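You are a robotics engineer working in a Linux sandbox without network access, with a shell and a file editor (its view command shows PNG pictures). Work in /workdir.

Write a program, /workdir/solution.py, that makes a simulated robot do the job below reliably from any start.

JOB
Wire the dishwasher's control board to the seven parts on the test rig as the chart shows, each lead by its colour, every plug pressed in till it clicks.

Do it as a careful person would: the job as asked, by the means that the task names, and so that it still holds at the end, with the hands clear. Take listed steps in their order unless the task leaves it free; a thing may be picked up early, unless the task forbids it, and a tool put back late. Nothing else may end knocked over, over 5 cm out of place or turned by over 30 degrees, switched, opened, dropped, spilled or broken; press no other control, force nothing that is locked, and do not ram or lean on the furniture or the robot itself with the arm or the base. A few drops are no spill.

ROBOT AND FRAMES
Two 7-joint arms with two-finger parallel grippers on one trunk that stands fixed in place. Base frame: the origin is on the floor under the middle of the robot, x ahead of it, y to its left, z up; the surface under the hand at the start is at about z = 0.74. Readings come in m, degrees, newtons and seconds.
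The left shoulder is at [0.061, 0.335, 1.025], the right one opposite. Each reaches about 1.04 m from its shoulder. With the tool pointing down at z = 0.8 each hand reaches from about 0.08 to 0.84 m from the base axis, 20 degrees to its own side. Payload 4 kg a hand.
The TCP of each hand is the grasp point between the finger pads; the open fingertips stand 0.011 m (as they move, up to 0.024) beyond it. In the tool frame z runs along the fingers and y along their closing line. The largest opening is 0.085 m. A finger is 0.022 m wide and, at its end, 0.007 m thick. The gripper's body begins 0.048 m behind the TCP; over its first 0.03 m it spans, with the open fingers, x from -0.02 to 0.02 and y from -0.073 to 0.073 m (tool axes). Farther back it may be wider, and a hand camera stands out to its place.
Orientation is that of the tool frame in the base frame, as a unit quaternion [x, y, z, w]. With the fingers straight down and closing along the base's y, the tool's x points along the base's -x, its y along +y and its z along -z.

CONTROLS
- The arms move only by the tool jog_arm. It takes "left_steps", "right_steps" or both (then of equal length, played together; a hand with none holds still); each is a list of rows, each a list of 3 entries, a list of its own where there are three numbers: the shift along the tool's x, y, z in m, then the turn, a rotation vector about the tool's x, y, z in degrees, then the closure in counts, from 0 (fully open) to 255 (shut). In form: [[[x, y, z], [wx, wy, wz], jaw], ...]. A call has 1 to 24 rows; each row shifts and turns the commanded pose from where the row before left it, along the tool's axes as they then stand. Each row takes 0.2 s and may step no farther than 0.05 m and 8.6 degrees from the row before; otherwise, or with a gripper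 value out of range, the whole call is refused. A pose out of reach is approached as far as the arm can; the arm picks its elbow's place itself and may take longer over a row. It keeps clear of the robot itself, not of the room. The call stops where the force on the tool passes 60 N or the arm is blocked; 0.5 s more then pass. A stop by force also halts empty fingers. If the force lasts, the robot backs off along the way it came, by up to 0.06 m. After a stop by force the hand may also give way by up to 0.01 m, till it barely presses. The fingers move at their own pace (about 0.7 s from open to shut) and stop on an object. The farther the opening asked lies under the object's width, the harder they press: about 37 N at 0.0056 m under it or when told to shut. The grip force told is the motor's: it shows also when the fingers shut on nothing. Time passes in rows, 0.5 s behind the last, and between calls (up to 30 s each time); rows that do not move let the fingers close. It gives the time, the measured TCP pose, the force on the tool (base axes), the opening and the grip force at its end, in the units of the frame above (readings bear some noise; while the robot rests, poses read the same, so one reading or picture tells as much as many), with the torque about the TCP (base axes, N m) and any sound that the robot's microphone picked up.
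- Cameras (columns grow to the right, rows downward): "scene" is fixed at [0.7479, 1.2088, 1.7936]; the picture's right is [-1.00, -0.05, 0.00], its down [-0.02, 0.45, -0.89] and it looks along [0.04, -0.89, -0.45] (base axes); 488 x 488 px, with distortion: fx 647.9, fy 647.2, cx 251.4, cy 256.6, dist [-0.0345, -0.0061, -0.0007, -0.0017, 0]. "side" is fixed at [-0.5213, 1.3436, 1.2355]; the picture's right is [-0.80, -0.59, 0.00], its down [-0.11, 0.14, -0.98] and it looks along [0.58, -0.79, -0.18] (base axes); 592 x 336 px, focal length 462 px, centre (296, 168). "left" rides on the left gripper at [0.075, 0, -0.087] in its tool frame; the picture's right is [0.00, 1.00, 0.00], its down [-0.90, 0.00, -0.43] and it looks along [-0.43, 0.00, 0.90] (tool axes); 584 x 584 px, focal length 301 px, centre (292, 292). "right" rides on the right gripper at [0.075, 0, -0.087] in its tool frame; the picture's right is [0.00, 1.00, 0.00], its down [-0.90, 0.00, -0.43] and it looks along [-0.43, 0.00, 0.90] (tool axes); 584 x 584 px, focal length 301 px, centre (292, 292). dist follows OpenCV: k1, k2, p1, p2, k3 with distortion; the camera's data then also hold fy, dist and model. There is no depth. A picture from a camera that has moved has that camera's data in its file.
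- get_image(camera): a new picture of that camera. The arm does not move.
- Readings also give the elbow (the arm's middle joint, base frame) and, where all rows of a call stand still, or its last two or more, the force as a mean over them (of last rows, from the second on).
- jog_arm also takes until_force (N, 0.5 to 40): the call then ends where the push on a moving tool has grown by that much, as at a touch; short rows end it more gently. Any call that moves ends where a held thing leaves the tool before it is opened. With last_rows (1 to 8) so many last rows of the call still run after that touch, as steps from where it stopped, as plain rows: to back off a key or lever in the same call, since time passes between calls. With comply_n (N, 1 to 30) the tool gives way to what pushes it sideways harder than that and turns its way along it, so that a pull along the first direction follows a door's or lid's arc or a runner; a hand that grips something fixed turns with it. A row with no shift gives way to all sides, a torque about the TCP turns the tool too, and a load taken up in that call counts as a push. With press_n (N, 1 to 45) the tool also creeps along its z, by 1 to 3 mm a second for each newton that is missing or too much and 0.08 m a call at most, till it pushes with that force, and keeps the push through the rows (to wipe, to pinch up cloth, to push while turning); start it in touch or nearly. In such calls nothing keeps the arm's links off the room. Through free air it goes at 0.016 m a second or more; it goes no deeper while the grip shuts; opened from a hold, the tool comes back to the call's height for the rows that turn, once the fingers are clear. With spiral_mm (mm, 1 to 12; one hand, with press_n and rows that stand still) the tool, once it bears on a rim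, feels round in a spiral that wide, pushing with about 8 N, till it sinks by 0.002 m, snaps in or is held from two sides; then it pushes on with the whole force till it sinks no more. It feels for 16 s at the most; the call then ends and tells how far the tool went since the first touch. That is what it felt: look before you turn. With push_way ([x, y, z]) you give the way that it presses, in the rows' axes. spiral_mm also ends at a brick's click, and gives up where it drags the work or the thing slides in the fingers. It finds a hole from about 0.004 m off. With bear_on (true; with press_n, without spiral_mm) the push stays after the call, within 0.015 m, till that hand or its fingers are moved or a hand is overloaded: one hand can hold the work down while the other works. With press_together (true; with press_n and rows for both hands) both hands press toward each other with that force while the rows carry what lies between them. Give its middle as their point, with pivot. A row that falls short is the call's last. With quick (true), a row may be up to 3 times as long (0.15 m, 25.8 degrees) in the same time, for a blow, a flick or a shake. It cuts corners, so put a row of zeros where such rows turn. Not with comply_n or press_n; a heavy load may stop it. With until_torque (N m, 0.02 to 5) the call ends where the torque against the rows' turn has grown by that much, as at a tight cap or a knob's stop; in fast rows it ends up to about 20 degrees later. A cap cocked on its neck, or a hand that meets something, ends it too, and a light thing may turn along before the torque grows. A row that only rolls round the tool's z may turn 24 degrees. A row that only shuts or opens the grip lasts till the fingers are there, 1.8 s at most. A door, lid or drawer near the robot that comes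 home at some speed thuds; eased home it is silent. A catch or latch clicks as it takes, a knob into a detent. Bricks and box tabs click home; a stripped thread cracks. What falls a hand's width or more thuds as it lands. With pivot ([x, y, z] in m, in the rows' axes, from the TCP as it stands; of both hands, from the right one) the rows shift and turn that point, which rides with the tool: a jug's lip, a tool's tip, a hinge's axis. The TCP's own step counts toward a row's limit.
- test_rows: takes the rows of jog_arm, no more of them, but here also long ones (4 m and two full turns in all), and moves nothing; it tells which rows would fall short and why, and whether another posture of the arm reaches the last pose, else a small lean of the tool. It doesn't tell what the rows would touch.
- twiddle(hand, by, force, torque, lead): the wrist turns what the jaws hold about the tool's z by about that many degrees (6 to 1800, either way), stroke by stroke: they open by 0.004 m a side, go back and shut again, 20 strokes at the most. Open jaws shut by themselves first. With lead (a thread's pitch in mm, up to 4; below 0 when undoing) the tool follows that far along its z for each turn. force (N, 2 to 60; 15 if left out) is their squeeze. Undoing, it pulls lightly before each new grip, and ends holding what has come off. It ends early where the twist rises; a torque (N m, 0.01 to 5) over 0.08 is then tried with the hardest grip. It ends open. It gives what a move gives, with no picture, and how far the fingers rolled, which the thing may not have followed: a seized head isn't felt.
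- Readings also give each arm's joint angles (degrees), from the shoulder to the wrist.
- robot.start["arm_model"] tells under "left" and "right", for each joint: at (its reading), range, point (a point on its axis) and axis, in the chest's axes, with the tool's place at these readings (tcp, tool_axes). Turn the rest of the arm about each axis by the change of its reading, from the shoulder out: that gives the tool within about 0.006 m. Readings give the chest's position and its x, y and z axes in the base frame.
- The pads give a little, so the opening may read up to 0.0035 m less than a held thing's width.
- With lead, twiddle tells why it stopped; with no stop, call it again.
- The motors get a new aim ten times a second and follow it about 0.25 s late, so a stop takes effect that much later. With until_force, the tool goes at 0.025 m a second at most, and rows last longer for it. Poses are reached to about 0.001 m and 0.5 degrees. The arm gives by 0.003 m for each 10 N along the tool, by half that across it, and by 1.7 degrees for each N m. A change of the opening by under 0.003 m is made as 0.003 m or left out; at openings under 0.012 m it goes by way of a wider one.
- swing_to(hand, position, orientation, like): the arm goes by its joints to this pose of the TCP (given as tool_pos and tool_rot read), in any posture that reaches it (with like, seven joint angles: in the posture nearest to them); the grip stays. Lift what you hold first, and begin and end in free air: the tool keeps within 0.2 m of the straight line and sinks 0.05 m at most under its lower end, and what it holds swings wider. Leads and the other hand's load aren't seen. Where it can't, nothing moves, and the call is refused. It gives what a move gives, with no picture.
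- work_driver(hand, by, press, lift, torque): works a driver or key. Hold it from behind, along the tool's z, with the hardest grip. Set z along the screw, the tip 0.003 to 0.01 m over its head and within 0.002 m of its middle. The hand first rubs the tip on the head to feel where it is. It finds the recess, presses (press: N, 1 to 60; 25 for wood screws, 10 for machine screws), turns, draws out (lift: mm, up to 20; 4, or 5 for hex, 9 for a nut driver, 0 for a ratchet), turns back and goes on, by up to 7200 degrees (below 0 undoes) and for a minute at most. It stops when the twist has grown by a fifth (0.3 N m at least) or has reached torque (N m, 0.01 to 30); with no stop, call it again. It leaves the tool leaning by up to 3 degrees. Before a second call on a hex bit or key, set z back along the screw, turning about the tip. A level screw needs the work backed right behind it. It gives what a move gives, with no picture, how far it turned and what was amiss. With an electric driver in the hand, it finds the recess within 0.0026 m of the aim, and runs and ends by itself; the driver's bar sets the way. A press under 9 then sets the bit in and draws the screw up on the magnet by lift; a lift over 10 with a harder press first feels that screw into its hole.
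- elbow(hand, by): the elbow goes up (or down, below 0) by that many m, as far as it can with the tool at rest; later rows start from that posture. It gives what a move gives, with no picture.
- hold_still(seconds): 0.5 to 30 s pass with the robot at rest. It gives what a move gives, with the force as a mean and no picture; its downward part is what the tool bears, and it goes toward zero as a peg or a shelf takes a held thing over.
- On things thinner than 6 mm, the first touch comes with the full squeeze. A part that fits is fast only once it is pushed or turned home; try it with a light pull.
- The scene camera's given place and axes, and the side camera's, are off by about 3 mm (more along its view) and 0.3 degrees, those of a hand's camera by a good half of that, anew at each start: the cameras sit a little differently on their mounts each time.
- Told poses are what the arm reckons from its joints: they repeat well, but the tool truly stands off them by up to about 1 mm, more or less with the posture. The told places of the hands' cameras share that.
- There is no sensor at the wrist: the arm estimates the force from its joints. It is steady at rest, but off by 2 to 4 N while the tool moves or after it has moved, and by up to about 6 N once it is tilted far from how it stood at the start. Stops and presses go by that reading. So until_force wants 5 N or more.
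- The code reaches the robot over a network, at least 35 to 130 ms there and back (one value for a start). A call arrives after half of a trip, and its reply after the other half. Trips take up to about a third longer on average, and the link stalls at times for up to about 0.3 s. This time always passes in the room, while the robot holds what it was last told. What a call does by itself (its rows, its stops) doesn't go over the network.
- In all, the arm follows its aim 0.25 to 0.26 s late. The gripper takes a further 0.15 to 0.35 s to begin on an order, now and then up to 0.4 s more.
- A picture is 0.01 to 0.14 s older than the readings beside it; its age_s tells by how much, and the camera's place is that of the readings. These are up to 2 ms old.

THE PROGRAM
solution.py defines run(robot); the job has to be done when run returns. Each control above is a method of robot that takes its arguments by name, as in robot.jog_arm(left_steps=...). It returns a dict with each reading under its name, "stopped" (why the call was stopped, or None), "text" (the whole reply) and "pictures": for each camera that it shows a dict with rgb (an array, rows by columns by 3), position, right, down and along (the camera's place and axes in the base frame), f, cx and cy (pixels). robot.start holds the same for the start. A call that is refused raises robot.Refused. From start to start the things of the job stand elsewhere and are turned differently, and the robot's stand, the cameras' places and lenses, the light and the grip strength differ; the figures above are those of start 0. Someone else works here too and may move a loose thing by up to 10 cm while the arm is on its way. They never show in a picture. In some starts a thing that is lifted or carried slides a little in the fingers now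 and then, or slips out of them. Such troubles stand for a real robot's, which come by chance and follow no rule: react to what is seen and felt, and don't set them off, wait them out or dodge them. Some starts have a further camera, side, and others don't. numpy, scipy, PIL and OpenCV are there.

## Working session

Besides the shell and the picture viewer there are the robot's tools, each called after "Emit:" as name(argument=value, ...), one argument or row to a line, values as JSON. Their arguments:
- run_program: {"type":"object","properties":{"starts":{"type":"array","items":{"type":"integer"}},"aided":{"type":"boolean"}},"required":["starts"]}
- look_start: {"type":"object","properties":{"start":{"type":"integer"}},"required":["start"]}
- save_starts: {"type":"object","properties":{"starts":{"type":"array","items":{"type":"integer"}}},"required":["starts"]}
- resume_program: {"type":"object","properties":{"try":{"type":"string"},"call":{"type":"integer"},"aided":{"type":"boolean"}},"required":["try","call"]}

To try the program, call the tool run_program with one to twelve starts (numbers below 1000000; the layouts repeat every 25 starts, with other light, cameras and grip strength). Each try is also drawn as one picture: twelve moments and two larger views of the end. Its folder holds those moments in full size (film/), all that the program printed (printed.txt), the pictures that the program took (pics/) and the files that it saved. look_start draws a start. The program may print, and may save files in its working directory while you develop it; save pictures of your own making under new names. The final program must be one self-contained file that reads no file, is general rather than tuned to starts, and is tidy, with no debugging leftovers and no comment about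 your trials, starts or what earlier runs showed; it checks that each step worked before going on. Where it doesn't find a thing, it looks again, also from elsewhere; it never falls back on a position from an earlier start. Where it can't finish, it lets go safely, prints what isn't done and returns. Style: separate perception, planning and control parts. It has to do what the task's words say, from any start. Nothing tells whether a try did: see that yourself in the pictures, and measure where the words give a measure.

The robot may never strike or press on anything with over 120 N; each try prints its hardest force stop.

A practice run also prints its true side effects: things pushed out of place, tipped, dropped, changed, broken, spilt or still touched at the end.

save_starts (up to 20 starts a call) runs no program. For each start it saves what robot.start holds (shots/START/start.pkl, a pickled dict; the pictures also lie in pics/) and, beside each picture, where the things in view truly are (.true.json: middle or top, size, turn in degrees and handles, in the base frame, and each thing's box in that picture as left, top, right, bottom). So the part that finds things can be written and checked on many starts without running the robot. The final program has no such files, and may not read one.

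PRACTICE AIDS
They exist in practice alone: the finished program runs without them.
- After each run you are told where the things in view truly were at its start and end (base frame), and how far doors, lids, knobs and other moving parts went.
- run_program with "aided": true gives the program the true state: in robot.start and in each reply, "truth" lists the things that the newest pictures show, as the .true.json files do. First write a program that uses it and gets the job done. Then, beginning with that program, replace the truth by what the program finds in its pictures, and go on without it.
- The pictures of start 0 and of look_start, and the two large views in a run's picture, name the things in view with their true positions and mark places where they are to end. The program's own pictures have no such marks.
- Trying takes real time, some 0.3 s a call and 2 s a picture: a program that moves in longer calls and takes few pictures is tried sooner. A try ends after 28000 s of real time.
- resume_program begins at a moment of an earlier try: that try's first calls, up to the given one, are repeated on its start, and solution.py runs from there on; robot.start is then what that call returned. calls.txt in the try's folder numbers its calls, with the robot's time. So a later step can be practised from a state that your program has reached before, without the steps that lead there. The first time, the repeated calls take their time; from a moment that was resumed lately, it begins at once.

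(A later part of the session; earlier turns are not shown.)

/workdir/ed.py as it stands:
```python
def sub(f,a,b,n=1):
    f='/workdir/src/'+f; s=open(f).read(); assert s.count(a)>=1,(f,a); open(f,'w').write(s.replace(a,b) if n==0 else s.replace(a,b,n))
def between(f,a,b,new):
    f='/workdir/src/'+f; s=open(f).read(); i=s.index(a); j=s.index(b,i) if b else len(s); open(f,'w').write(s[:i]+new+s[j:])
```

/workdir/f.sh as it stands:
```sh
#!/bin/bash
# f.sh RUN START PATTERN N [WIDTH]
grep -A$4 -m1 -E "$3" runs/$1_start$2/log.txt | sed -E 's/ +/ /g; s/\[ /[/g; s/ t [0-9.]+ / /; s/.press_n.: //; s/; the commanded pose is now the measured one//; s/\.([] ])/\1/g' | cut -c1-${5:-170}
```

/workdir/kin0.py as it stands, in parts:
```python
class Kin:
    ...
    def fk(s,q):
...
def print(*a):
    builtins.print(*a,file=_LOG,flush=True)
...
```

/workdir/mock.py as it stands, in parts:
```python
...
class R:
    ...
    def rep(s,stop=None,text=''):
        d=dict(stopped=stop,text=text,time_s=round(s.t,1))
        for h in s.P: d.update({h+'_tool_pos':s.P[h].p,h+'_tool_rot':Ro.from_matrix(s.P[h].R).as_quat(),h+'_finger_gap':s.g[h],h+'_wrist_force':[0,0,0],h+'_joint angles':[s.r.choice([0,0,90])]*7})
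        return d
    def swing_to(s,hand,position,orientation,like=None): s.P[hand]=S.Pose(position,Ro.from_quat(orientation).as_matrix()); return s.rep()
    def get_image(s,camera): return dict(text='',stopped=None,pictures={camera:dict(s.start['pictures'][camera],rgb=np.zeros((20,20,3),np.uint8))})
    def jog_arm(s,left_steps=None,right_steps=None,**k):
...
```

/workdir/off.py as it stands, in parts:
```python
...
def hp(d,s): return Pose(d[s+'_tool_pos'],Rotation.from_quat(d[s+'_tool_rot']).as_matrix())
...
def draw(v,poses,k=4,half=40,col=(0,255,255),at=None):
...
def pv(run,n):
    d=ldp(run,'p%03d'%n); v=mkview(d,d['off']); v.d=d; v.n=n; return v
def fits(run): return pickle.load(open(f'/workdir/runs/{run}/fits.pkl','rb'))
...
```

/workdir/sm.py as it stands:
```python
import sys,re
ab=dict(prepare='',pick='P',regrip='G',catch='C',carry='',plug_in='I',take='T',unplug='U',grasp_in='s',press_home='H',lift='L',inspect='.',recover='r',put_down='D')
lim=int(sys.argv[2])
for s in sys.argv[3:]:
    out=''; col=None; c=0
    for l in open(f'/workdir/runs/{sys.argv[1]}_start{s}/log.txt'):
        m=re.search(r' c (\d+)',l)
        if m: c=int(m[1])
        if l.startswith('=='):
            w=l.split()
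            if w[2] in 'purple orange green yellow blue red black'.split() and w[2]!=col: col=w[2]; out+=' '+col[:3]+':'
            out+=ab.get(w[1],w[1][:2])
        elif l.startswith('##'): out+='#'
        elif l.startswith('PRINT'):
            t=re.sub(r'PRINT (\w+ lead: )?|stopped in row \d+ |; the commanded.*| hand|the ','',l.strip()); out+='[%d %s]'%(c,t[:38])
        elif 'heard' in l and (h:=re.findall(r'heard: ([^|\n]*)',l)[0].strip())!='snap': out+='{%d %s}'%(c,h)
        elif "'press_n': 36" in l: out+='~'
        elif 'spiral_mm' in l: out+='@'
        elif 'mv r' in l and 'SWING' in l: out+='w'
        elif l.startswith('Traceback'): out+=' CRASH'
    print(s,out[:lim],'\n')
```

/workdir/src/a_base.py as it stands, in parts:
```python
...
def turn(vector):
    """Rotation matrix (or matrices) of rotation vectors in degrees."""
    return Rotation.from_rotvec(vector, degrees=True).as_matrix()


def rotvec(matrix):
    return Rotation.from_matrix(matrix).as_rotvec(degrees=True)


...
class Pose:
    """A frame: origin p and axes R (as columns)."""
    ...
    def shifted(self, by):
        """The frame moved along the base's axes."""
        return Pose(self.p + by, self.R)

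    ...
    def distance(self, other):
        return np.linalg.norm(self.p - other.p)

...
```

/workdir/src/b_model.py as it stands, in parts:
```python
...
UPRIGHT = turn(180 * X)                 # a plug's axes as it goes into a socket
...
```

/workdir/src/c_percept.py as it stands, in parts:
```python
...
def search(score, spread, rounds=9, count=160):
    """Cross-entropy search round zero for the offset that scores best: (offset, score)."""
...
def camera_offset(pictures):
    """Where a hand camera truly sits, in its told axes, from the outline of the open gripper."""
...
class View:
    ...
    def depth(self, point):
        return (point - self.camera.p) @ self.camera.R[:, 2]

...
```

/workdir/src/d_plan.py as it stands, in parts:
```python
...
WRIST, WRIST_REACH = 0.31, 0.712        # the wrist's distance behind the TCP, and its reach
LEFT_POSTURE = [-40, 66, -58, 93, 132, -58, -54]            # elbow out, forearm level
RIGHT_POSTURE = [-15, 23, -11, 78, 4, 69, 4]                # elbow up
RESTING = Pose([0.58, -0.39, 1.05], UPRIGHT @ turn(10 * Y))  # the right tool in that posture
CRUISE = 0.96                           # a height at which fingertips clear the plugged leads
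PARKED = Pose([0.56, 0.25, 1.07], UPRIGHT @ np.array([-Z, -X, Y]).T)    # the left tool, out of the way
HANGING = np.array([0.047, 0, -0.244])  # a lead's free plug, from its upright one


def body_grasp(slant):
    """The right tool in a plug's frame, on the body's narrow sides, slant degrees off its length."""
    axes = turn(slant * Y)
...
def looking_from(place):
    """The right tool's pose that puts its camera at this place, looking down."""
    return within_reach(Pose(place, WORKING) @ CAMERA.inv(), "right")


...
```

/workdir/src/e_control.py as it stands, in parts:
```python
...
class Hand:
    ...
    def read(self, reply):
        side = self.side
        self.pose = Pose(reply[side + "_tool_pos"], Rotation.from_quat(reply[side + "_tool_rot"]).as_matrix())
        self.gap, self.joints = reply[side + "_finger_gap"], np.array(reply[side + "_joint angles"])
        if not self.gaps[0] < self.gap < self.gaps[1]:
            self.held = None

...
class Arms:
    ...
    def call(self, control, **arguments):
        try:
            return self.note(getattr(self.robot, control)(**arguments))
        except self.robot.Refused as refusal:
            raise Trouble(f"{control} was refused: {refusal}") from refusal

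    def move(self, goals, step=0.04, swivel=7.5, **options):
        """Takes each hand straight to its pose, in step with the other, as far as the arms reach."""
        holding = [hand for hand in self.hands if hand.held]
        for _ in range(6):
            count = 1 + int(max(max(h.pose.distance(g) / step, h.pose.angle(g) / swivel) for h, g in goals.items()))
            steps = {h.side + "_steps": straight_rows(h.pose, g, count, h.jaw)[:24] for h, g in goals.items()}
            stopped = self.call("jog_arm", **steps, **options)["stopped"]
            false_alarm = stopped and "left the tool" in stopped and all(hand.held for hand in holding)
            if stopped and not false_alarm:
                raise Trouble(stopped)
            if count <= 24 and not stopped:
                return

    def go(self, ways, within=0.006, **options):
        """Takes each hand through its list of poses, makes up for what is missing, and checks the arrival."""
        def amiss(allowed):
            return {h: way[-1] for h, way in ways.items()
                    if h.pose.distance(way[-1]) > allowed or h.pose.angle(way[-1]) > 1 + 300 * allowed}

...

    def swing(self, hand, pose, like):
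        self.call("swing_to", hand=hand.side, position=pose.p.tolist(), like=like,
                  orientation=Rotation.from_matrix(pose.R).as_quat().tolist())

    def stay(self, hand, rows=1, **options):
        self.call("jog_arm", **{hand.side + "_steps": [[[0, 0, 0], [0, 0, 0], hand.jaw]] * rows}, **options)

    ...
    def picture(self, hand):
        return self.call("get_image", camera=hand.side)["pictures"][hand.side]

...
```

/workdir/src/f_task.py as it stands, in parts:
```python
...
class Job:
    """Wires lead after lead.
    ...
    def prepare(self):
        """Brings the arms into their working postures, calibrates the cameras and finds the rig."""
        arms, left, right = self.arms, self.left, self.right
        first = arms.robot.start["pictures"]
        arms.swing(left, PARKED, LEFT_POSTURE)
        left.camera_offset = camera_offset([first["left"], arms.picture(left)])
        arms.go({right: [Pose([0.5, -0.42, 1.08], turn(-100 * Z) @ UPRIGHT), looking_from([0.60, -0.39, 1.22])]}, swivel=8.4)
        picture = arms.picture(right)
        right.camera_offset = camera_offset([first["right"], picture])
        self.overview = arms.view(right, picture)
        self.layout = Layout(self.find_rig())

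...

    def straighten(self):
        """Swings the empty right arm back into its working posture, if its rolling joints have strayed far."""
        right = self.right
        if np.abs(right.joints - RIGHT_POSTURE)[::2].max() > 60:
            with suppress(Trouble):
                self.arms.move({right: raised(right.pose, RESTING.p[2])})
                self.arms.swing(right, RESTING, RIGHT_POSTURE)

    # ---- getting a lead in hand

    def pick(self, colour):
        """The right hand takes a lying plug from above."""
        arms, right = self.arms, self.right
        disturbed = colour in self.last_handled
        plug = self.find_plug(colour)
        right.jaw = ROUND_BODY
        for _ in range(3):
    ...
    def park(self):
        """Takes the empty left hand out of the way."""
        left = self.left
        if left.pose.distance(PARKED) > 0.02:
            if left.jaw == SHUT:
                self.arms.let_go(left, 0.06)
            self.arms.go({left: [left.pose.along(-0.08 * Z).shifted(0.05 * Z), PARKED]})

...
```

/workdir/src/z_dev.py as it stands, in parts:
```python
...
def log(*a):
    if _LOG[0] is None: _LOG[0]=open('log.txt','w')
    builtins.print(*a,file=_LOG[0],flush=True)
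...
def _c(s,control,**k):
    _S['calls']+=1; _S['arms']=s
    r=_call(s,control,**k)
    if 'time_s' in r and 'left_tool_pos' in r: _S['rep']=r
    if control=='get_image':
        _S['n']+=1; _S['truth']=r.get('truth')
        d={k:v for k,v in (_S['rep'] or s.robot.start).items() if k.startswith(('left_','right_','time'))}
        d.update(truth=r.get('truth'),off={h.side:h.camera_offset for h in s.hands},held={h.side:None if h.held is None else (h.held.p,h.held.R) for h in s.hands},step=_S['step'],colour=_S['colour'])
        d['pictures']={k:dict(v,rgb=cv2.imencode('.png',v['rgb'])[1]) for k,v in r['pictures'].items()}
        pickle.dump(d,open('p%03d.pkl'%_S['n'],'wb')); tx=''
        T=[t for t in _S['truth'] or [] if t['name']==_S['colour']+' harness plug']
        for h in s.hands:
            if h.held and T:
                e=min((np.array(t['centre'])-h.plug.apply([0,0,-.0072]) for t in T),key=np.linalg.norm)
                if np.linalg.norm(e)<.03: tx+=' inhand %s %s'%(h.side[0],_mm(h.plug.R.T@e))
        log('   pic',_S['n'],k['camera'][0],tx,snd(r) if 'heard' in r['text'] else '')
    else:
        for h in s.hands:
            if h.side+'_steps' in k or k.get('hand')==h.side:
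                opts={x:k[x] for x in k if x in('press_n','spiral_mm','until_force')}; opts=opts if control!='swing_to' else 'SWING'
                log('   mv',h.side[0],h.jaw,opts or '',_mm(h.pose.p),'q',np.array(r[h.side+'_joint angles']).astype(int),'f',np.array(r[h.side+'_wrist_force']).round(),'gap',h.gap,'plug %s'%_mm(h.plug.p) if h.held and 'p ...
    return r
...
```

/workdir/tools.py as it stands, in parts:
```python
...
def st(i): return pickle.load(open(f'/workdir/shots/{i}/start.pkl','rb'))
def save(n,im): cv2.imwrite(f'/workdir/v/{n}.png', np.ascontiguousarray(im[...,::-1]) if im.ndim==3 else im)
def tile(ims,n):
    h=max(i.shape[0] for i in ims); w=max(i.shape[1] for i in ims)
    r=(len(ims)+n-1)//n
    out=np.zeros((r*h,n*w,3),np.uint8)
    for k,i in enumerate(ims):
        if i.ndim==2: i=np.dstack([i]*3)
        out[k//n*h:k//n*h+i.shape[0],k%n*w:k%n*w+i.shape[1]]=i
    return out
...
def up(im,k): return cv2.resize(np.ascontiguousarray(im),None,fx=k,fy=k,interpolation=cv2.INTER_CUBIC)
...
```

```bash
cd /workdir; ./f.sh 020 54 "c 520" 16 230 | tail -n +2; python3 - <<'E'
from off import *
ims=[]
run='020_start54'
for n in (79,80,81,82,83,84):
    v=pv(run,n); F=[f for f in fits(run) if n in f['views']][-1]; P=Pose(*F['fit'])
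    half=int(v.f/v.depth(P.p)*0.04)
    ims.append(cv2.resize(draw(v,[P],k=3,half=half),(250,250),interpolation=cv2.INTER_AREA))
save('a',tile(ims,6))
E
```

```text
 pic 83 l 
 mv l 150 [619.2 -58.1 872.7] q [-27 105 -76 101 54 -15 52] f [3 -2 3] gap 0.0348 c 522 
 pic 84 l 
 fit [83, 84] 0.95 [654.4 -145.1 885.4] d [0.1 0.2 0 ] [-0 0 -0] rv [-12 1 1] 
 mv l 150 [651.5 -68 855.3] q [-14 123 -111 59 22 51 100] f [3 -2 3] gap 0.0348 c 524 the left forearm leant on something, up to 5 N
 mv l 150 [652.1 -86.1 858.3] q [-12 122 -109 57 18 50 103] f [4 -1 2] gap 0.0348 c 525 the left forearm leant on something, up to 23 N | stops so far: 1 | stopped in row 2 (left hand): the arm was blocked
!! TROUBLE catch stopped in row 2 (left hand): the arm was blocked
PRINT black lead: stopped in row 2 (left hand): the arm was blocked
== recover | call 525 wall 1361
 mv l 150 [651.3 -6.5 891.1] q [-22 120 -106 64 18 52 98] f [4 -2 3] gap 0.0348 c 526 the left forearm leant on something, up to 7 N | stops so far: 1
 mv l 150 [559.9 249.5 1071.5] q [-55 95 -105 82 14 66 74] f [4 -3 2] gap 0.0348 c 527 stops so far: 1
== catch black | call 527 wall 1366
== lift | call 527 wall 1366
 mv r 255 {'until_force': 12} [607.5 -165.8 1159.8] q [26 18 32 75 -38 71 59] f [-2 1 -1] gap 0.0172 c 528 stops so far: 1
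 mv r 255 [613.5 -136 1203.3] q [9 33 30 55 -68 102 -8] f [-2 1 -0] gap 0.0169 c 529 stops so far: 1
 mv r 255 [595.9 -140.9 1154.4] q [62 16 49 81 -3 55 -16] f [-1 -0 1] gap 0.0169 c 530 stops so far: 1
```

View /workdir/v/a.png

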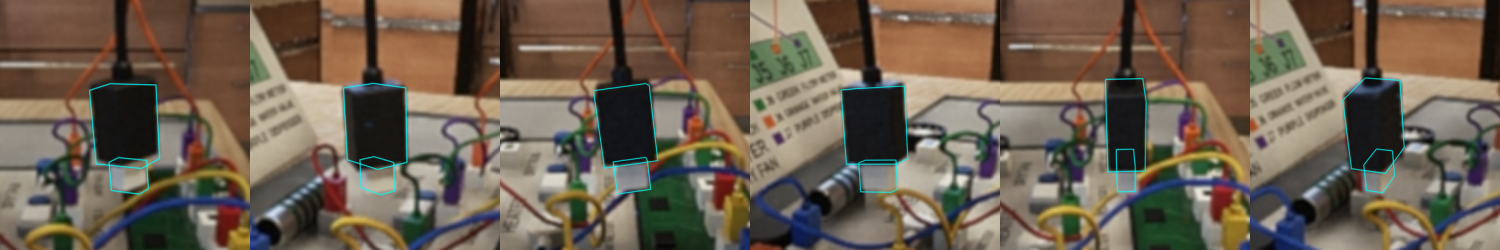

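```bash
cd /workdir; grep -c "leant" runs/01[69]*/log.txt runs/020*/log.txt | grep -v ":0"; python3 - <<'E'
from off import *
import re
Rot=Rotation
exec(open('kin0.py').read().split('RNG=')[0])
K=Kin(st(0),'left'); KR=Kin(st(0),'right')
for r in ['019_start%d'%s for s in (28,36,37,38,39,40,41,42,43,44)]+['020_start%d'%s for s in range(45,57) if s!=52]:
    lows=[]; park=[]
    for l in open(f'runs/{r}/log.txt'):
        if l.startswith('== pick'): lows.append(9); park.append(last)
        m=re.search(r'mv l .*? q \[([^\]]*)\]',l)
        if m:
            last=[int(x) for x in m[1].split()]
            if lows: lows[-1]=min(lows[-1],K.fk(np.array([last],float))[2][0,3,2])
    print(r[-2:],' '.join('%.2f'%z for z in lows),park[0],park[1],park[-1])
E
```

```text
runs/016_start7/log.txt:8
runs/020_start54/log.txt:3
28 0.85 0.83 0.82 0.83 0.81 0.83 0.83 [-52, 64, -55, 82, 140, -76, -62] [-53, 102, -114, 82, 25, 68, 66] [-51, 104, -120, 82, 30, 70, 61]
36 0.81 0.79 0.80 0.84 0.87 0.87 0.79 [-54, 69, -64, 82, 148, -72, -68] [-52, 66, -57, 82, 142, -76, -63] [-55, 96, -106, 82, 15, 66, 74]
37 0.79 0.96 1.08 1.07 1.12 1.08 1.05 [-54, 69, -64, 82, 148, -72, -68] [-51, 64, -54, 82, 139, -77, -61] [-27, 51, -4, 83, 110, -104, -43]
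38 0.85 0.82 0.81 0.85 0.85 0.85 0.86 [-52, 64, -55, 82, 140, -77, -62] [-54, 99, -110, 81, 20, 67, 70] [-55, 98, -109, 82, 19, 66, 70]
39 0.96 1.06 1.06 1.06 1.11 1.08 1.06 [-51, 64, -55, 82, 140, -77, -62] [-27, 51, -5, 82, 110, -104, -44] [-27, 51, -5, 83, 110, -104, -43]
40 0.83 0.79 0.85 0.86 0.85 0.87 0.85 [-52, 64, -55, 82, 140, -76, -62] [-55, 96, -106, 82, 16, 66, 73] [-54, 99, -111, 82, 21, 67, 69]
41 0.85 0.78 0.85 0.84 0.84 0.84 0.84 [-52, 64, -55, 82, 140, -76, -62] [-55, 96, -106, 81, 15, 66, 73] [-57, 79, -80, 82, -15, 66, 99]
42 0.79 0.80 0.80 0.80 0.79 0.80 0.80 [-54, 69, -64, 82, 147, -72, -67] [-52, 66, -58, 81, 143, -75, -64] [-51, 64, -53, 82, 138, -78, -61]
43 0.79 0.79 0.85 0.85 0.85 0.82 0.83 [-54, 69, -63, 82, 147, -73, -67] [-52, 66, -57, 81, 142, -76, -63] [-51, 104, -120, 82, 31, 70, 61]
44 0.83 0.84 0.80 0.79 0.87 0.86 0.84 [-51, 65, -55, 82, 140, -77, -62] [-53, 102, -115, 82, 25, 69, 65] [-53, 102, -115, 82, 26, 68, 65]
45 0.86 0.87 0.85 0.84 0.87 0.85 0.83 [-52, 64, -55, 82, 140, -76, -62] [-55, 97, -107, 82, 17, 66, 72] [-51, 104, -118, 81, 29, 70, 63]
46 0.83 0.83 0.84 0.85 0.84 0.84 0.85 [-52, 65, -56, 82, 140, -76, -62] [-52, 105, -120, 83, 31, 70, 61] [-53, 102, -115, 81, 26, 69, 65]
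47 0.85 0.85 0.83 0.79 0.79 0.84 0.83 [-52, 65, -56, 82, 140, -77, -62] [-53, 101, -113, 82, 24, 68, 67] [-52, 104, -118, 82, 29, 70, 63]
48 0.86 0.85 0.79 0.79 0.86 0.84 0.83 [-52, 65, -56, 82, 140, -76, -62] [-53, 100, -112, 81, 22, 68, 67] [-52, 104, -118, 83, 29, 69, 62]
49 0.79 0.79 0.79 0.79 0.78 0.79 0.78 [-54, 69, -64, 82, 147, -73, -67] [-53, 68, -61, 81, 145, -74, -66] [-53, 67, -59, 82, 143, -75, -65]
50 0.81 0.82 0.80 0.79 0.85 0.85 0.83 [-52, 65, -55, 82, 140, -77, -62] [-52, 102, -117, 82, 27, 69, 64] [-52, 103, -118, 82, 29, 70, 62]
51 0.87 0.81 0.81 0.84 0.85 0.84 0.85 [-52, 64, -55, 82, 140, -77, -62] [-52, 102, -116, 82, 27, 69, 64] [-53, 100, -113, 82, 23, 68, 67]
53 0.85 0.85 0.86 0.85 0.85 0.85 0.83 [-52, 65, -55, 82, 140, -77, -62] [-54, 100, -111, 82, 22, 67, 68] [-52, 103, -118, 82, 29, 70, 62]
54 0.79 9.00 0.81 0.79 0.81 0.79 0.84 0.79 [-54, 69, -64, 82, 147, -73, -68] [-52, 66, -58, 82, 142, -75, -63] [-53, 102, -116, 82, 27, 69, 63]
55 0.83 0.86 0.87 0.86 0.87 0.87 0.85 [-52, 65, -56, 82, 140, -77, -62] [-54, 98, -109, 81, 20, 67, 70] [-53, 100, -112, 81, 22, 68, 68]
56 0.87 0.85 0.80 0.83 0.82 0.83 0.82 [-52, 64, -55, 82, 140, -76, -62] [-54, 101, -113, 82, 24, 67, 67] [-50, 106, -124, 82, 34, 72, 58]
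```

```bash
cd /workdir; cat > t7.py <<'E'
from off import *
import re,sys
Rot=Rotation
exec(open('kin0.py').read().split('RNG=')[0])
side=sys.argv[4] if len(sys.argv)>4 else 'left'
K=Kin(st(0),side)
on=0
for l in open(f'runs/{sys.argv[1]}_start{sys.argv[2]}/log.txt'):
    if l.startswith('== pick'): on=sys.argv[3] in l
    if not on: continue
    if l.startswith('=='): print('\n'+l.split()[1],end=' ') if l.split()[1] in('regrip','catch','carry','take') else 0
    m=re.search(r'mv %s .*? q \[([^\]]*)\]'%side[0],l)
    if m:
        q=[int(x) for x in m[1].split()]; e=K.fk(np.array([q],float))[2][0,3]
        print(','.join(map(str,q)),'e%.2f'%e[2],'OOR' if 'out of reach' in l else '',end='| ')
print()
E
python3 t7.py 019 39 yellow; python3 t7.py 019 39 purple;  python3 t7.py 019 42 yellow
```

```text
regrip -8,62,-21,99,80,-86,-45 e1.22 | 0,61,-24,93,71,-78,-47 e1.23 | 2,61,-25,91,70,-76,-47 e1.23 | 4,61,-25,88,70,-74,-49 e1.23 | 4,61,-25,88,70,-74,-49 e1.23 | 4,61,-25,88,70,-74,-49 e1.23 | -1,61,-24,94,74,-79,-47 e1.23 | 
catch 2,78,-10,64,92,-79,-37 e1.11 | 2,70,-18,101,57,-70,2 e1.17 | 3,85,-13,55,92,-83,-40 e1.06 | 6,85,-14,53,90,-80,-40 e1.06 | 9,86,-14,51,89,-77,-41 e1.06 | 9,85,-14,52,89,-77,-41 e1.06 | 9,86,-14,51,89,-77,-41 e1.06 | 9,86,-14,51,89,-78,-41 e1.06 | 
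carry 8,74,-14,58,89,-76,-45 e1.14 | 7,64,-14,80,86,-71,-34 e1.21 | 7,70,-14,79,86,-72,-29 e1.17 | 
take 7,70,-14,78,86,-72,-29 e1.17 | 1,68,-12,82,90,-76,-28 e1.18 | 
carry -5,62,-10,85,95,-82,-33 e1.22 | -27,50,-4,84,110,-104,-43 e1.30 | 

regrip -30,84,-66,98,108,-44,-47 e1.07 | -19,84,-71,92,99,-37,-42 e1.07 | -17,84,-72,90,99,-36,-43 e1.07 | -14,83,-72,88,97,-35,-43 e1.08 | -14,83,-72,88,97,-35,-43 e1.08 | -14,83,-72,88,97,-35,-43 e1.08 | -22,84,-70,94,101,-38,-44 e1.07 | 
catch -13,88,-50,63,130,-55,-47 e1.04 | -24,100,-70,100,61,-22,41 e0.96 | 5,85,-6,50,90,-87,-44 e1.06 | 9,85,-7,50,88,-83,-45 e1.06 | 11,84,-8,51,86,-80,-44 e1.07 | 11,84,-8,51,86,-80,-44 e1.07 | 
carry 11,72,-8,59,86,-78,-48 e1.16 | 27,71,-12,59,75,-59,-42 e1.16 | 27,76,-12,57,75,-60,-38 e1.13 | 
take 27,76,-12,57,75,-60,-39 e1.13 | 22,73,-12,66,76,-65,-34 e1.15 | 
carry 14,64,-11,77,80,-70,-34 e1.21 | -27,51,-5,82,110,-104,-44 e1.29 | 

regrip -30,88,-70,98,110,-39,-47 e1.05 | -18,87,-75,91,102,-33,-43 e1.05 | -16,87,-76,89,101,-32,-42 e1.05 | -13,87,-76,87,100,-32,-42 e1.05 | -14,87,-77,87,101,-31,-42 e1.05 | -13,87,-77,87,101,-31,-42 e1.05 | -21,88,-74,93,104,-34,-43 e1.05 | 
catch -13,89,-53,63,134,-53,-49 e1.04 | -25,123,-96,99,144,11,-21 e0.80 | -10,96,-58,53,142,-58,-55 e0.99 | -6,96,-60,51,141,-55,-56 e0.99 | -5,97,-63,56,137,-48,-51 e0.98 | -6,98,-64,56,139,-48,-52 e0.97 | -6,98,-64,56,139,-47,-51 e0.97 | -6,98,-64,57,139,-47,-51 e0.97 | 
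carry -8,88,-66,64,136,-42,-56 e1.05 | -14,84,-67,80,136,-34,-50 e1.07 | -14,90,-66,78,138,-34,-46 e1.03 | 
take -14,90,-66,78,137,-34,-46 e1.03 | -21,89,-64,82,139,-38,-47 e1.04 | 
carry -30,81,-63,85,140,-45,-52 e1.10 | -53,68,-62,82,146,-73,-66 e1.19 | 
```

```bash
cd /workdir; cat > t8.py <<'E'
from off import *
import re,sys
Rot=Rotation
exec(open('kin0.py').read().split('RNG=')[0])
K={'l':Kin(st(0),'left'),'r':Kin(st(0),'right')}
for s in sys.argv[2:]:
    Q={'l':[],'r':[]}; n=0
    for l in open(f'runs/{sys.argv[1]}_start{s}/log.txt'):
        m=re.search(r'mv (.) .*? q \[([^\]]*)\]',l)
        if m: Q[m[1]].append([int(x) for x in m[2].split()])
        n+='out of reach' in l
    o=[]
    for h in 'lr':
        q=np.array(Q[h],float); e=K[h].fk(q)[2][:,3]; mg=np.minimum(q-K[h].lim[:,0],K[h].lim[:,1]-q).min(0)
        o.append('%s e%.2f j%d:%d'%(h,e[:,2].min(),mg.argmin()+1,mg.min()))
    print(s,*o,'oor',n,end=' | ')
print()
E
python3 t8.py 019 28 36 37 38 39 40 41 42 43 44; python3 t8.py 020 45 46 47 48 49 50 51 53 54 55 56; grep -h "out of reach" runs/020_start{45,49,51}/log.txt | sed -E 's/ +/ /g; s/f \[.* c / c /; s/hand out of reach, approached as far as the arm can//' | cut -c1-190 | head -8
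```

```text
28 l e0.81 j2:4 r e1.12 j4:9 oor 0 | 36 l e0.79 j2:1 r e1.04 j7:0 oor 0 | 37 l e0.79 j2:2 r e1.15 j4:13 oor 0 | 38 l e0.81 j2:4 r e1.13 j4:11 oor 0 | 39 l e0.96 j6:13 r e1.15 j6:13 oor 0 | 40 l e0.79 j2:1 r e1.12 j6:-1 oor 0 | 41 l e0.78 j2:0 r e1.13 j4:9 oor 0 | 42 l e0.79 j2:2 r e1.14 j4:14 oor 0 | 43 l e0.79 j2:2 r e1.13 j7:1 oor 0 | 44 l e0.79 j2:1 r e1.13 j4:9 oor 0 | 
45 l e0.83 j2:8 r e1.14 j4:14 oor 0 | 46 l e0.83 j2:7 r e1.14 j6:13 oor 0 | 47 l e0.79 j2:2 r e1.13 j4:12 oor 0 | 48 l e0.79 j2:2 r e1.10 j4:11 oor 0 | 49 l e0.78 j2:0 r e1.02 j7:0 oor 0 | 50 l e0.79 j2:2 r e1.13 j4:12 oor 0 | 51 l e0.81 j2:5 r e1.14 j4:13 oor 0 | 53 l e0.83 j2:8 r e1.14 j4:11 oor 0 | 54 l e0.79 j2:1 r e1.12 j4:11 oor 0 | 55 l e0.83 j2:7 r e1.12 j6:11 oor 0 | 56 l e0.80 j2:3 r e1.13 j4:12 oor 0 | 
```

Emit:
save_starts(
  starts=[52,57,58,59,60,61,62,63,64,65,66,67,68,69,70,71,72,73,74,75],
)

```text
shots/52: start.pkl, pics/000_scene.true.json, pics/000_right.true.json, pics/000_left.true.json, pics/000_side.true.json
shots/57: start.pkl, pics/000_scene.true.json, pics/000_right.true.json, pics/000_left.true.json, pics/000_side.true.json
shots/58: start.pkl, pics/000_scene.true.json, pics/000_right.true.json, pics/000_left.true.json, pics/000_side.true.json
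shots/59: start.pkl, pics/000_scene.true.json, pics/000_right.true.json, pics/000_left.true.json, pics/000_side.true.json
shots/60: start.pkl, pics/000_scene.true.json, pics/000_right.true.json, pics/000_left.true.json, pics/000_side.true.json
shots/61: start.pkl, pics/000_scene.true.json, pics/000_right.true.json, pics/000_left.true.json, pics/000_side.true.json
shots/62: start.pkl, pics/000_scene.true.json, pics/000_right.true.json, pics/000_left.true.json, pics/000_side.true.json
shots/63: start.pkl, pics/000_scene.true.json, pics/000_right.true.json, pics/000_left.true.json, pics/000_side.true.json
shots/64: start.pkl, pics/000_scene.true.json, pics/000_right.true.json, pics/000_left.true.json, pics/000_side.true.json
shots/65: start.pkl, pics/000_scene.true.json, pics/000_right.true.json, pics/000_left.true.json, pics/000_side.true.json
shots/66: start.pkl, pics/000_scene.true.json, pics/000_right.true.json, pics/000_left.true.json, pics/000_side.true.json
shots/67: start.pkl, pics/000_scene.true.json, pics/000_right.true.json, pics/000_left.true.json, pics/000_side.true.json
shots/68: start.pkl, pics/000_scene.true.json, pics/000_right.true.json, pics/000_left.true.json, pics/000_side.true.json
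shots/69: start.pkl, pics/000_scene.true.json, pics/000_right.true.json, pics/000_left.true.json, pics/000_side.true.json
shots/70: start.pkl, pics/000_scene.true.json, pics/000_right.true.json, pics/000_left.true.json, pics/000_side.true.json
shots/71: start.pkl, pics/000_scene.true.json, pics/000_right.true.json, pics/000_left.true.json, pics/000_side.true.json
shots/72: start.pkl, pics/000_scene.true.json, pics/000_right.true.json, pics/000_left.true.json, pics/000_side.true.json
shots/73: start.pkl, pics/000_scene.true.json, pics/000_right.true.json, pics/000_left.true.json, pics/000_side.true.json
shots/74: start.pkl, pics/000_scene.true.json, pics/000_right.true.json, pics/000_left.true.json, pics/000_side.true.json
shots/75: start.pkl, pics/000_scene.true.json, pics/000_right.true.json, pics/000_left.true.json, pics/000_side.true.json
```

```bash
cd /workdir; python3 - <<'E'
from off import *
import os
S=sorted(int(x) for x in os.listdir('shots') if x.isdigit())
for h in('left','right'):
    P=np.array([st(i)[h+'_tool_pos'] for i in S]); Q=np.array([st(i)[h+'_joint angles'] for i in S]); R=np.array([rotvec(hp(st(i),h).R@UPRIGHT.T@turn(180*Z)) for i in S])
    print(h,len(S),'p',P.min(0),P.max(0),'rot',R.min(0).round(),R.max(0).round())
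    med=np.median(Q,0); print(' med',med.round(),'odd',[(i,q.astype(int).tolist()) for i,q in zip(S,Q) if np.abs(q-med).max()>75])
print([k for k in st(57)['pictures']], {len(st(i)['pictures']) for i in S})
E
```

```text
left 47 p [ 0.37 -0.04  0.98] [0.54 0.51 1.09] rot [-0. -0. -0.] [0. 0. 0.]
 med [ 22.  27.  -5.  80.   2.  80. 133.] odd [(0, [9, 28, 53, 77, -22, 85, -137]), (1, [2, 25, 39, 77, -15, 82, -143]), (4, [5, 27, 45, 81, -19, 79, -140]), (5, [4, 27, 44, 81, -19, 79, -140]), (16, [8, 28, 50, 78, -21, 83, -139]), (18, [8, 28, 48, 82, -21, 78, -139]), (20, [5, 26, 47, 72, -19, 89, -141]), (22, [4, 28, 41, 85, -19, 73, -141]), (23, [1, 26, 38, 80, -16, 78, -143]), (24, [18, 32, 62, 80, -28, 83, -136]), (57, [8, 27, 51, 71, -21, 90, -140]), (62, [-1, 24, 32, 76, -13, 82, -146]), (67, [-1, 24, 32, 78, -13, 80, -145]), (68, [1, 24, 37, 72, -14, 88, -145]), (71, [4, 28, 42, 84, -19, 74, -140]), (72, [0, 24, 32, 77, -13, 81, -146])]
right 47 p [ 0.26 -0.76  0.98] [ 0.56 -0.35  1.09] rot [-0. -0. -0.] [0. 0. 0.]
 med [  13.   24.   50.   85.  -18.   80. -142.] odd [(52, [116, -37, 76, 92, 36, 95, 140]), (71, [116, -37, 76, 93, 36, 94, 140])]
['scene', 'right', 'left', 'side'] {4}
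```

```bash
cd /workdir; python3 - <<'E'
from ed import *
between('d_plan.py','LEFT_POSTURE =','HANGING =','''CRUISE = 0.96                           # a height at which fingertips clear the plugged leads
LOW_ELBOW = 0.95                        # below this a forearm comes near the table
# Where each tool waits, high and out of the way, and its arm's working posture there, elbow up.
PARKED = {"left": Pose([0.56, 0.25, 1.07], UPRIGHT @ np.array([-Z, -X, Y]).T),
          "right": Pose([0.58, -0.39, 1.05], UPRIGHT @ turn(10 * Y))}
POSTURE = {"left": [-27, 51, -5, 82, 110, -104, -43], "right": [-15, 23, -11, 78, 4, 69, 4]}
''')
sub('e_control.py','''        self.gap, self.joints = reply[side + "_finger_gap"], np.array(reply[side + "_joint angles"])
''','''        self.joints, self.elbow = np.array(reply[side + "_joint angles"]), reply[side + "_elbow"]
        self.gap = reply[side + "_finger_gap"]
''')
sub('e_control.py','''            if count <= 24 and not stopped:
                return

''','''            if count <= 24 and not stopped:
                break
        for hand in goals:
            if hand.elbow[2] < LOW_ELBOW:
                with suppress(Trouble):
                    self.call("elbow", hand=hand.side, by=0.15)

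''')
between('e_control.py','    def swing(self','    def stay(','''    def swing_home(self, hand):
        """Takes an empty hand to its parking place by the joints, and the arm into its working posture."""
        home = PARKED[hand.side]
        goal = dict(hand=hand.side, position=home.p.tolist(), orientation=Rotation.from_matrix(home.R).as_quat().tolist())
        try:
            self.call("swing_to", **goal, like=POSTURE[hand.side])
        except Trouble:
            self.call("swing_to", **goal)

''')
between('f_task.py','        arms.swing(left, PARKED','        picture = arms.picture(right)','''        for hand in arms.hands:
            arms.swing_home(hand)
        left.camera_offset = camera_offset([first["left"], arms.picture(left)])
        arms.go({right: [looking_from([0.60, -0.39, 1.22])]})
''')
between('f_task.py','    def straighten(self):','    # ---- getting','''    def straighten(self):
        """Swings the empty arms back into their working postures, if their rolling joints have strayed far."""
        for hand in self.arms.hands:
            if np.abs(hand.joints - POSTURE[hand.side])[::2].max() > 50:
                with suppress(Trouble):
                    self.arms.move({hand: hand.pose.shifted(Z * max(0, PARKED[hand.side].p[2] - hand.pose.p[2]))})
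                    self.arms.swing_home(hand)

''')
sub('f_task.py','''        left = self.left
        if left.pose.distance(PARKED) > 0.02:''','''        left = self.left
        if left.pose.distance(PARKED["left"]) > 0.02:''')
sub('f_task.py','.shifted(0.05 * Z), PARKED]})','.shifted(0.05 * Z), PARKED["left"]]})')
E
sed -i "s/h+'_joint angles':/h+'_elbow':[0,0,s.r.choice([1.1]*30+[.9])],h+'_joint angles':/; s/    def get_image/    def elbow(s,hand,by): return s.rep()\n    def get_image/" mock.py
sed -i "s/opts=opts if control!='swing_to' else 'SWING'/opts={'swing_to':'SWING' if 'like' in k else 'SWING ANY','elbow':'ELBOW'}.get(control,opts)/" src/z_dev.py
sed -i "s/        elif 'mv r' in l and 'SWING' in l: out+='w'/        elif 'SWING' in l and col: out+='w' if 'mv r' in l else 'W'\n        elif 'ELBOW' in l: out+='e'\n        if 'leant' in l: out+='!LEANT!'/" sm.py; python3 - <<'E'
s=open('/workdir/sm.py').read()
s=s.replace("        if 'leant' in l: out+='!LEANT!'\n        elif l.startswith('Traceback')","        if 'leant' in l: out+='!LEANT!'\n        if l.startswith('Traceback')")
open('/workdir/sm.py','w').write(s)
E
./build.sh; python3 mock.py 3; cat > x1.py <<'E'

def _w(self): pass
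Job.wire_all=_w
E
./build.sh x1.py
```

```text
1189 solution.py
0 t 654 low 0.746 troubles 0 []
1 t 799 low 0.746 troubles 10 []
2 t 680 low 0.746 troubles 3 []
1192 solution.py
```

Emit:
run_program(
  starts=[52,71,57,58],
  aided=true,
)

```text
start 52: the program ran to its end; ended at 27 s after 9 calls; force stops 0; side effects: none; picture: runs/022_start52/film.png
truly, at the start (base frame, m): yellow harness lead middle [0.591, -0.009, 0.747]; yellow harness plug middle [0.574, -0.106, 0.75], turned -97.0 degrees; yellow harness plug middle [0.612, -0.105, 0.75], turned -87.0 degrees; blue harness lead middle [0.636, -0.748, 0.747]; blue harness plug middle [0.615, -0.652, 0.75], turned -89.0 degrees; blue harness plug middle [0.653, -0.652, 0.75], turned -91.0 degrees; green harness lead middle [0.663, -0.008, 0.747]; green harness plug middle [0.646, -0.104, 0.75], turned -91.0 degrees; green harness plug middle [0.684, -0.103, 0.75], turned -94.0 degrees; red harness lead middle [0.707, -0.746, 0.747]; red harness plug middle [0.687, -0.651, 0.75], turned -87.0 degrees; red harness plug middle [0.725, -0.651, 0.75], turned -86.0 degrees; purple harness lead middle [0.735, -0.006, 0.747]; purple harness plug middle [0.718, -0.102, 0.75], turned -97.0 degrees; purple harness plug middle [0.756, -0.101, 0.75], turned -87.0 degrees; black harness lead middle [0.78, -0.746, 0.747]
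truly, at the end (base frame, m): yellow harness lead middle [0.591, -0.009, 0.747]; yellow harness plug middle [0.574, -0.106, 0.75], turned -97.0 degrees; yellow harness plug middle [0.612, -0.105, 0.75], turned -87.0 degrees; blue harness lead middle [0.636, -0.748, 0.747]; blue harness plug middle [0.615, -0.652, 0.75], turned -89.0 degrees; blue harness plug middle [0.653, -0.652, 0.75], turned -91.0 degrees; green harness lead middle [0.663, -0.008, 0.747]; green harness plug middle [0.646, -0.104, 0.75], turned -91.0 degrees; green harness plug middle [0.684, -0.103, 0.75], turned -94.0 degrees; red harness lead middle [0.707, -0.746, 0.747]; red harness plug middle [0.687, -0.651, 0.75], turned -87.0 degrees; red harness plug middle [0.725, -0.651, 0.75], turned -86.0 degrees; purple harness lead middle [0.735, -0.006, 0.747]; purple harness plug middle [0.718, -0.102, 0.75], turned -97.0 degrees; purple harness plug middle [0.756, -0.101, 0.75], turned -87.0 degrees; black harness lead middle [0.78, -0.746, 0.747]

start 71: the program ran to its end; ended at 23 s after 9 calls; force stops 0; side effects: none; picture: runs/022_start71/film.png
truly, at the start (base frame, m): yellow harness lead middle [0.586, 0.002, 0.747]; yellow harness plug middle [0.574, -0.095, 0.75], turned -94.0 degrees; yellow harness plug middle [0.612, -0.092, 0.75], turned -84.0 degrees; blue harness lead middle [0.635, -0.754, 0.747]; blue harness plug middle [0.616, -0.658, 0.75], turned -90.0 degrees; blue harness plug middle [0.654, -0.658, 0.75], turned -92.0 degrees; green harness lead middle [0.658, 0.007, 0.747]; green harness plug middle [0.646, -0.089, 0.75], turned -89.0 degrees; green harness plug middle [0.684, -0.087, 0.75], turned -92.0 degrees; red harness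 lead middle [0.707, -0.753, 0.747]; red harness plug middle [0.688, -0.658, 0.75], turned -88.0 degrees; red harness plug middle [0.726, -0.658, 0.75], turned -87.0 degrees; purple harness lead middle [0.729, 0.013, 0.747]; purple harness plug middle [0.718, -0.084, 0.75], turned -94.0 degrees; purple harness plug middle [0.756, -0.081, 0.75], turned -84.0 degrees; black harness lead middle [0.779, -0.754, 0.747]
truly, at the end (base frame, m): yellow harness lead middle [0.586, 0.002, 0.747]; yellow harness plug middle [0.574, -0.095, 0.75], turned -94.0 degrees; yellow harness plug middle [0.612, -0.092, 0.75], turned -84.0 degrees; blue harness lead middle [0.635, -0.754, 0.747]; blue harness plug middle [0.616, -0.658, 0.75], turned -90.0 degrees; blue harness plug middle [0.654, -0.658, 0.75], turned -92.0 degrees; green harness lead middle [0.658, 0.007, 0.747]; green harness plug middle [0.646, -0.089, 0.75], turned -89.0 degrees; green harness plug middle [0.684, -0.087, 0.75], turned -92.0 degrees; red harness lead middle [0.707, -0.753, 0.747]; red harness plug middle [0.688, -0.658, 0.75], turned -88.0 degrees; red harness plug middle [0.726, -0.658, 0.75], turned -87.0 degrees; purple harness lead middle [0.729, 0.013, 0.747]; purple harness plug middle [0.718, -0.084, 0.75], turned -94.0 degrees; purple harness plug middle [0.756, -0.081, 0.75], turned -84.0 degrees; black harness lead middle [0.779, -0.754, 0.747]

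start 57: the program ran to its end; ended at 28 s after 9 calls; force stops 0; side effects: none; picture: runs/022_start57/film.png
truly, at the start (base frame, m): yellow harness lead middle [0.599, -0.007, 0.747]; yellow harness plug middle [0.58, -0.103, 0.75], turned -98.0 degrees; yellow harness plug middle [0.618, -0.103, 0.75], turned -89.0 degrees; blue harness lead middle [0.624, -0.772, 0.747]; blue harness plug middle [0.618, -0.675, 0.75], turned -97.0 degrees; blue harness plug middle [0.655, -0.68, 0.75], turned -99.0 degrees; green harness lead middle [0.671, -0.007, 0.747]; green harness plug middle [0.652, -0.103, 0.75], turned -92.0 degrees; green harness plug middle [0.69, -0.103, 0.75], turned -96.0 degrees; red harness lead middle [0.695, -0.782, 0.747]; red harness plug middle [0.689, -0.684, 0.75], turned -96.0 degrees; red harness plug middle [0.727, -0.689, 0.75], turned -95.0 degrees; purple harness lead middle [0.743, -0.007, 0.747]; purple harness plug middle [0.724, -0.103, 0.75], turned -98.0 degrees; purple harness plug middle [0.762, -0.103, 0.75], turned -89.0 degrees; black harness lead middle [0.767, -0.791, 0.747]
truly, at the end (base frame, m): yellow harness lead middle [0.599, -0.007, 0.747]; yellow harness plug middle [0.58, -0.103, 0.75], turned -98.0 degrees; yellow harness plug middle [0.618, -0.103, 0.75], turned -89.0 degrees; blue harness lead middle [0.624, -0.772, 0.747]; blue harness plug middle [0.618, -0.675, 0.75], turned -97.0 degrees; blue harness plug middle [0.655, -0.68, 0.75], turned -99.0 degrees; green harness lead middle [0.671, -0.007, 0.747]; green harness plug middle [0.652, -0.103, 0.75], turned -92.0 degrees; green harness plug middle [0.69, -0.103, 0.75], turned -96.0 degrees; red harness lead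 middle [0.695, -0.782, 0.747]; red harness plug middle [0.689, -0.684, 0.75], turned -96.0 degrees; red harness plug middle [0.727, -0.689, 0.75], turned -95.0 degrees; purple harness lead middle [0.743, -0.007, 0.747]; purple harness plug middle [0.724, -0.103, 0.75], turned -98.0 degrees; purple harness plug middle [0.762, -0.103, 0.75], turned -89.0 degrees; black harness lead middle [0.767, -0.791, 0.747]

start 58: the program ran to its end; ended at 24 s after 9 calls; force stops 0; side effects: none; picture: runs/022_start58/film.png
truly, at the start (base frame, m): yellow harness lead middle [0.592, 0.015, 0.747]; yellow harness plug middle [0.579, -0.082, 0.75], turned -95.0 degrees; yellow harness plug middle [0.617, -0.08, 0.75], turned -85.0 degrees; blue harness lead middle [0.635, -0.753, 0.747]; blue harness plug middle [0.616, -0.657, 0.75], turned -90.0 degrees; blue harness plug middle [0.654, -0.657, 0.75], turned -92.0 degrees; green harness lead middle [0.664, 0.019, 0.747]; green harness plug middle [0.651, -0.078, 0.75], turned -89.0 degrees; green harness plug middle [0.689, -0.075, 0.75], turned -92.0 degrees; red harness lead middle [0.707, -0.753, 0.747]; red harness plug middle [0.688, -0.657, 0.75], turned -88.0 degrees; red harness plug middle [0.726, -0.657, 0.75], turned -87.0 degrees; purple harness lead middle [0.736, 0.024, 0.747]; purple harness plug middle [0.723, -0.073, 0.75], turned -95.0 degrees; purple harness plug middle [0.761, -0.071, 0.75], turned -85.0 degrees; black harness lead middle [0.779, -0.753, 0.747]
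truly, at the end (base frame, m): yellow harness lead middle [0.592, 0.015, 0.747]; yellow harness plug middle [0.579, -0.082, 0.75], turned -95.0 degrees; yellow harness plug middle [0.617, -0.08, 0.75], turned -85.0 degrees; blue harness lead middle [0.635, -0.753, 0.747]; blue harness plug middle [0.616, -0.657, 0.75], turned -90.0 degrees; blue harness plug middle [0.654, -0.657, 0.75], turned -92.0 degrees; green harness lead middle [0.664, 0.019, 0.747]; green harness plug middle [0.651, -0.078, 0.75], turned -89.0 degrees; green harness plug middle [0.689, -0.075, 0.75], turned -92.0 degrees; red harness lead middle [0.707, -0.753, 0.747]; red harness plug middle [0.688, -0.657, 0.75], turned -88.0 degrees; red harness plug middle [0.726, -0.657, 0.75], turned -87.0 degrees; purple harness lead middle [0.736, 0.024, 0.747]; purple harness plug middle [0.723, -0.073, 0.75], turned -95.0 degrees; purple harness plug middle [0.761, -0.071, 0.75], turned -85.0 degrees; black harness lead middle [0.779, -0.753, 0.747]
```

```bash
cd /workdir; for s in 52 71 57 58; do grep -E "SWING|rig|TROUBLE" runs/022_start$s/log.txt | sed -E 's/ +/ /g; s/f \[.*gap 0.08..//' | cut -c1-110 | tr '\n' ';'; echo; done; grep -E "pick orange|c 9[0-3] " runs/020_start54/log.txt | sed -E 's/ +/ /g' | cut -c1-130 | head -5; for s in 2 24; do grep -B2 -m1 "left the tool" runs/012_start$s/log.txt | sed -E 's/ +/ /g' | cut -c1-150; done
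```

```text
 mv l 0 SWING [ 559.8 250. 1069.6] q [ -29 51 -7 83 111 -103 -43]  t 12.8 c 1 ; mv r 0 SWING [ 579.7 -390.6 1049.4] q [-13 23 -9 78 2 69 4]  t 20.4 c 2 ; rig [ 599.8 -362.6 780.8] d [-0.2 -0.1 0.8] -2.36 [0.6 0.6 0.6 0.6 0.6 0.7 0.7 0.7 0.7 0.6 0.6 0.6 0.6 0.6];
 mv l 0 SWING [ 559.7 250.4 1070. ] q [ -28 51 -6 83 111 -103 -44]  t 9.8 c 1 ; mv r 0 SWING [ 580.2 -390.6 1049.4] q [-13 23 -9 77 3 69 4]  t 17.5 c 2 ; rig [ 592.2 -402.5 781. ] d [-0.3 0.5 1. ] 1.77 [0.6 0.7 0.7 0.7 0.7 0.7 0.7 0.7 0.7 0.7 0.7 0.7 0.7 0.7];
 mv l 0 SWING [ 560.1 250.4 1069.7] q [ -29 51 -7 83 111 -103 -44]  t 14.0 c 1 ; mv r 0 SWING [ 579.7 -389.6 1050. ] q [-13 23 -9 77 2 69 4]  t 22.2 c 2 ; rig [ 583.9 -362.8 780.7] d [ 0.4 -1.8 0.7] -4.19 [0.7 0.6 0.7 0.7 0.7 0.7 0.7 0.7 0.7 0.7 0.7 0.7 0.7 0.5];
 mv l 0 SWING [ 560. 250.6 1070.3] q [ -28 51 -6 83 110 -103 -43] t 10.5 c 1 ; mv r 0 SWING [ 580.4 -389.8 1050. ] q [-13 23 -9 77 2 69 4] t 18.6 c 2 ; rig [ 574.8 -398.3 780.4] d [ 0.3 -1.3 0.4] -1.17 [0.5 0.6 0.6 0.6 0.6 0.6 0.6 0.6 0.6 0.6 0.6 0.6 0.6 0.5];
== pick orange | t 126.0 call 84 wall 224
 mv r 165 {'until_force': 12} [ 787.5 -100.4 772. ] q [ 7 77 -47 31 49 70 61] f [-0. 1. 1.] gap 0.0296 t 135.5 c 90 
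 mv r 255 [787.7 -99.4 773.1] q [ 8 77 -47 31 49 70 61] f [-2. -0. 1.] gap 0.0179 t 137.4 c 91 
 mv r 255 [ 787.6 -100.1 802.1] q [ 8 75 -47 28 48 73 63] f [-1. 1. 0.] gap 0.0179 t 138.7 c 92 
 mv r 255 [ 768.5 -106.7 900.7] q [ 7 67 -50 30 47 81 62] f [-0. 2. 1.] gap 0.0 t 140.0 c 93 stopped in row 3 (right hand): the he
 stay r 255 {} gap 0.018 fl [1. 4.6 3.7] fr [-1.2 1.5 -2.9] plug t 544.2 c 311 
== regrip black t 544.2 call 311 wall 1106
 mv r [ 0.755 -0.655 0.803] err [ 0.1 -0.1 -0.4] 0.1 q [-28 72 -16 28 16 69 -67] f [-0.2 3.1 -2. ] gap 0.0 t 545.4 c 312 stopped in row 2 (right hand)
== regrip red t 125.0 call 69 wall 212
 mv r [ 0.683 -0.734 0.802] err [-1.1 0.2 0.1] 0.0 q [-35 72 -13 26 12 76 -59] f [ 0.3 1. -1.2] gap 0.0176 t 126.0 c 70 
 mv r [ 0.616 -0.203 1.141] err [ 52.6 -521.7 -208.5] 95.4 q [-37 58 -17 35 15 76 -56] f [-0.3 0.7 0.7] gap 0.0 t 127.6 c 71 stopped in row 5 (right h
```

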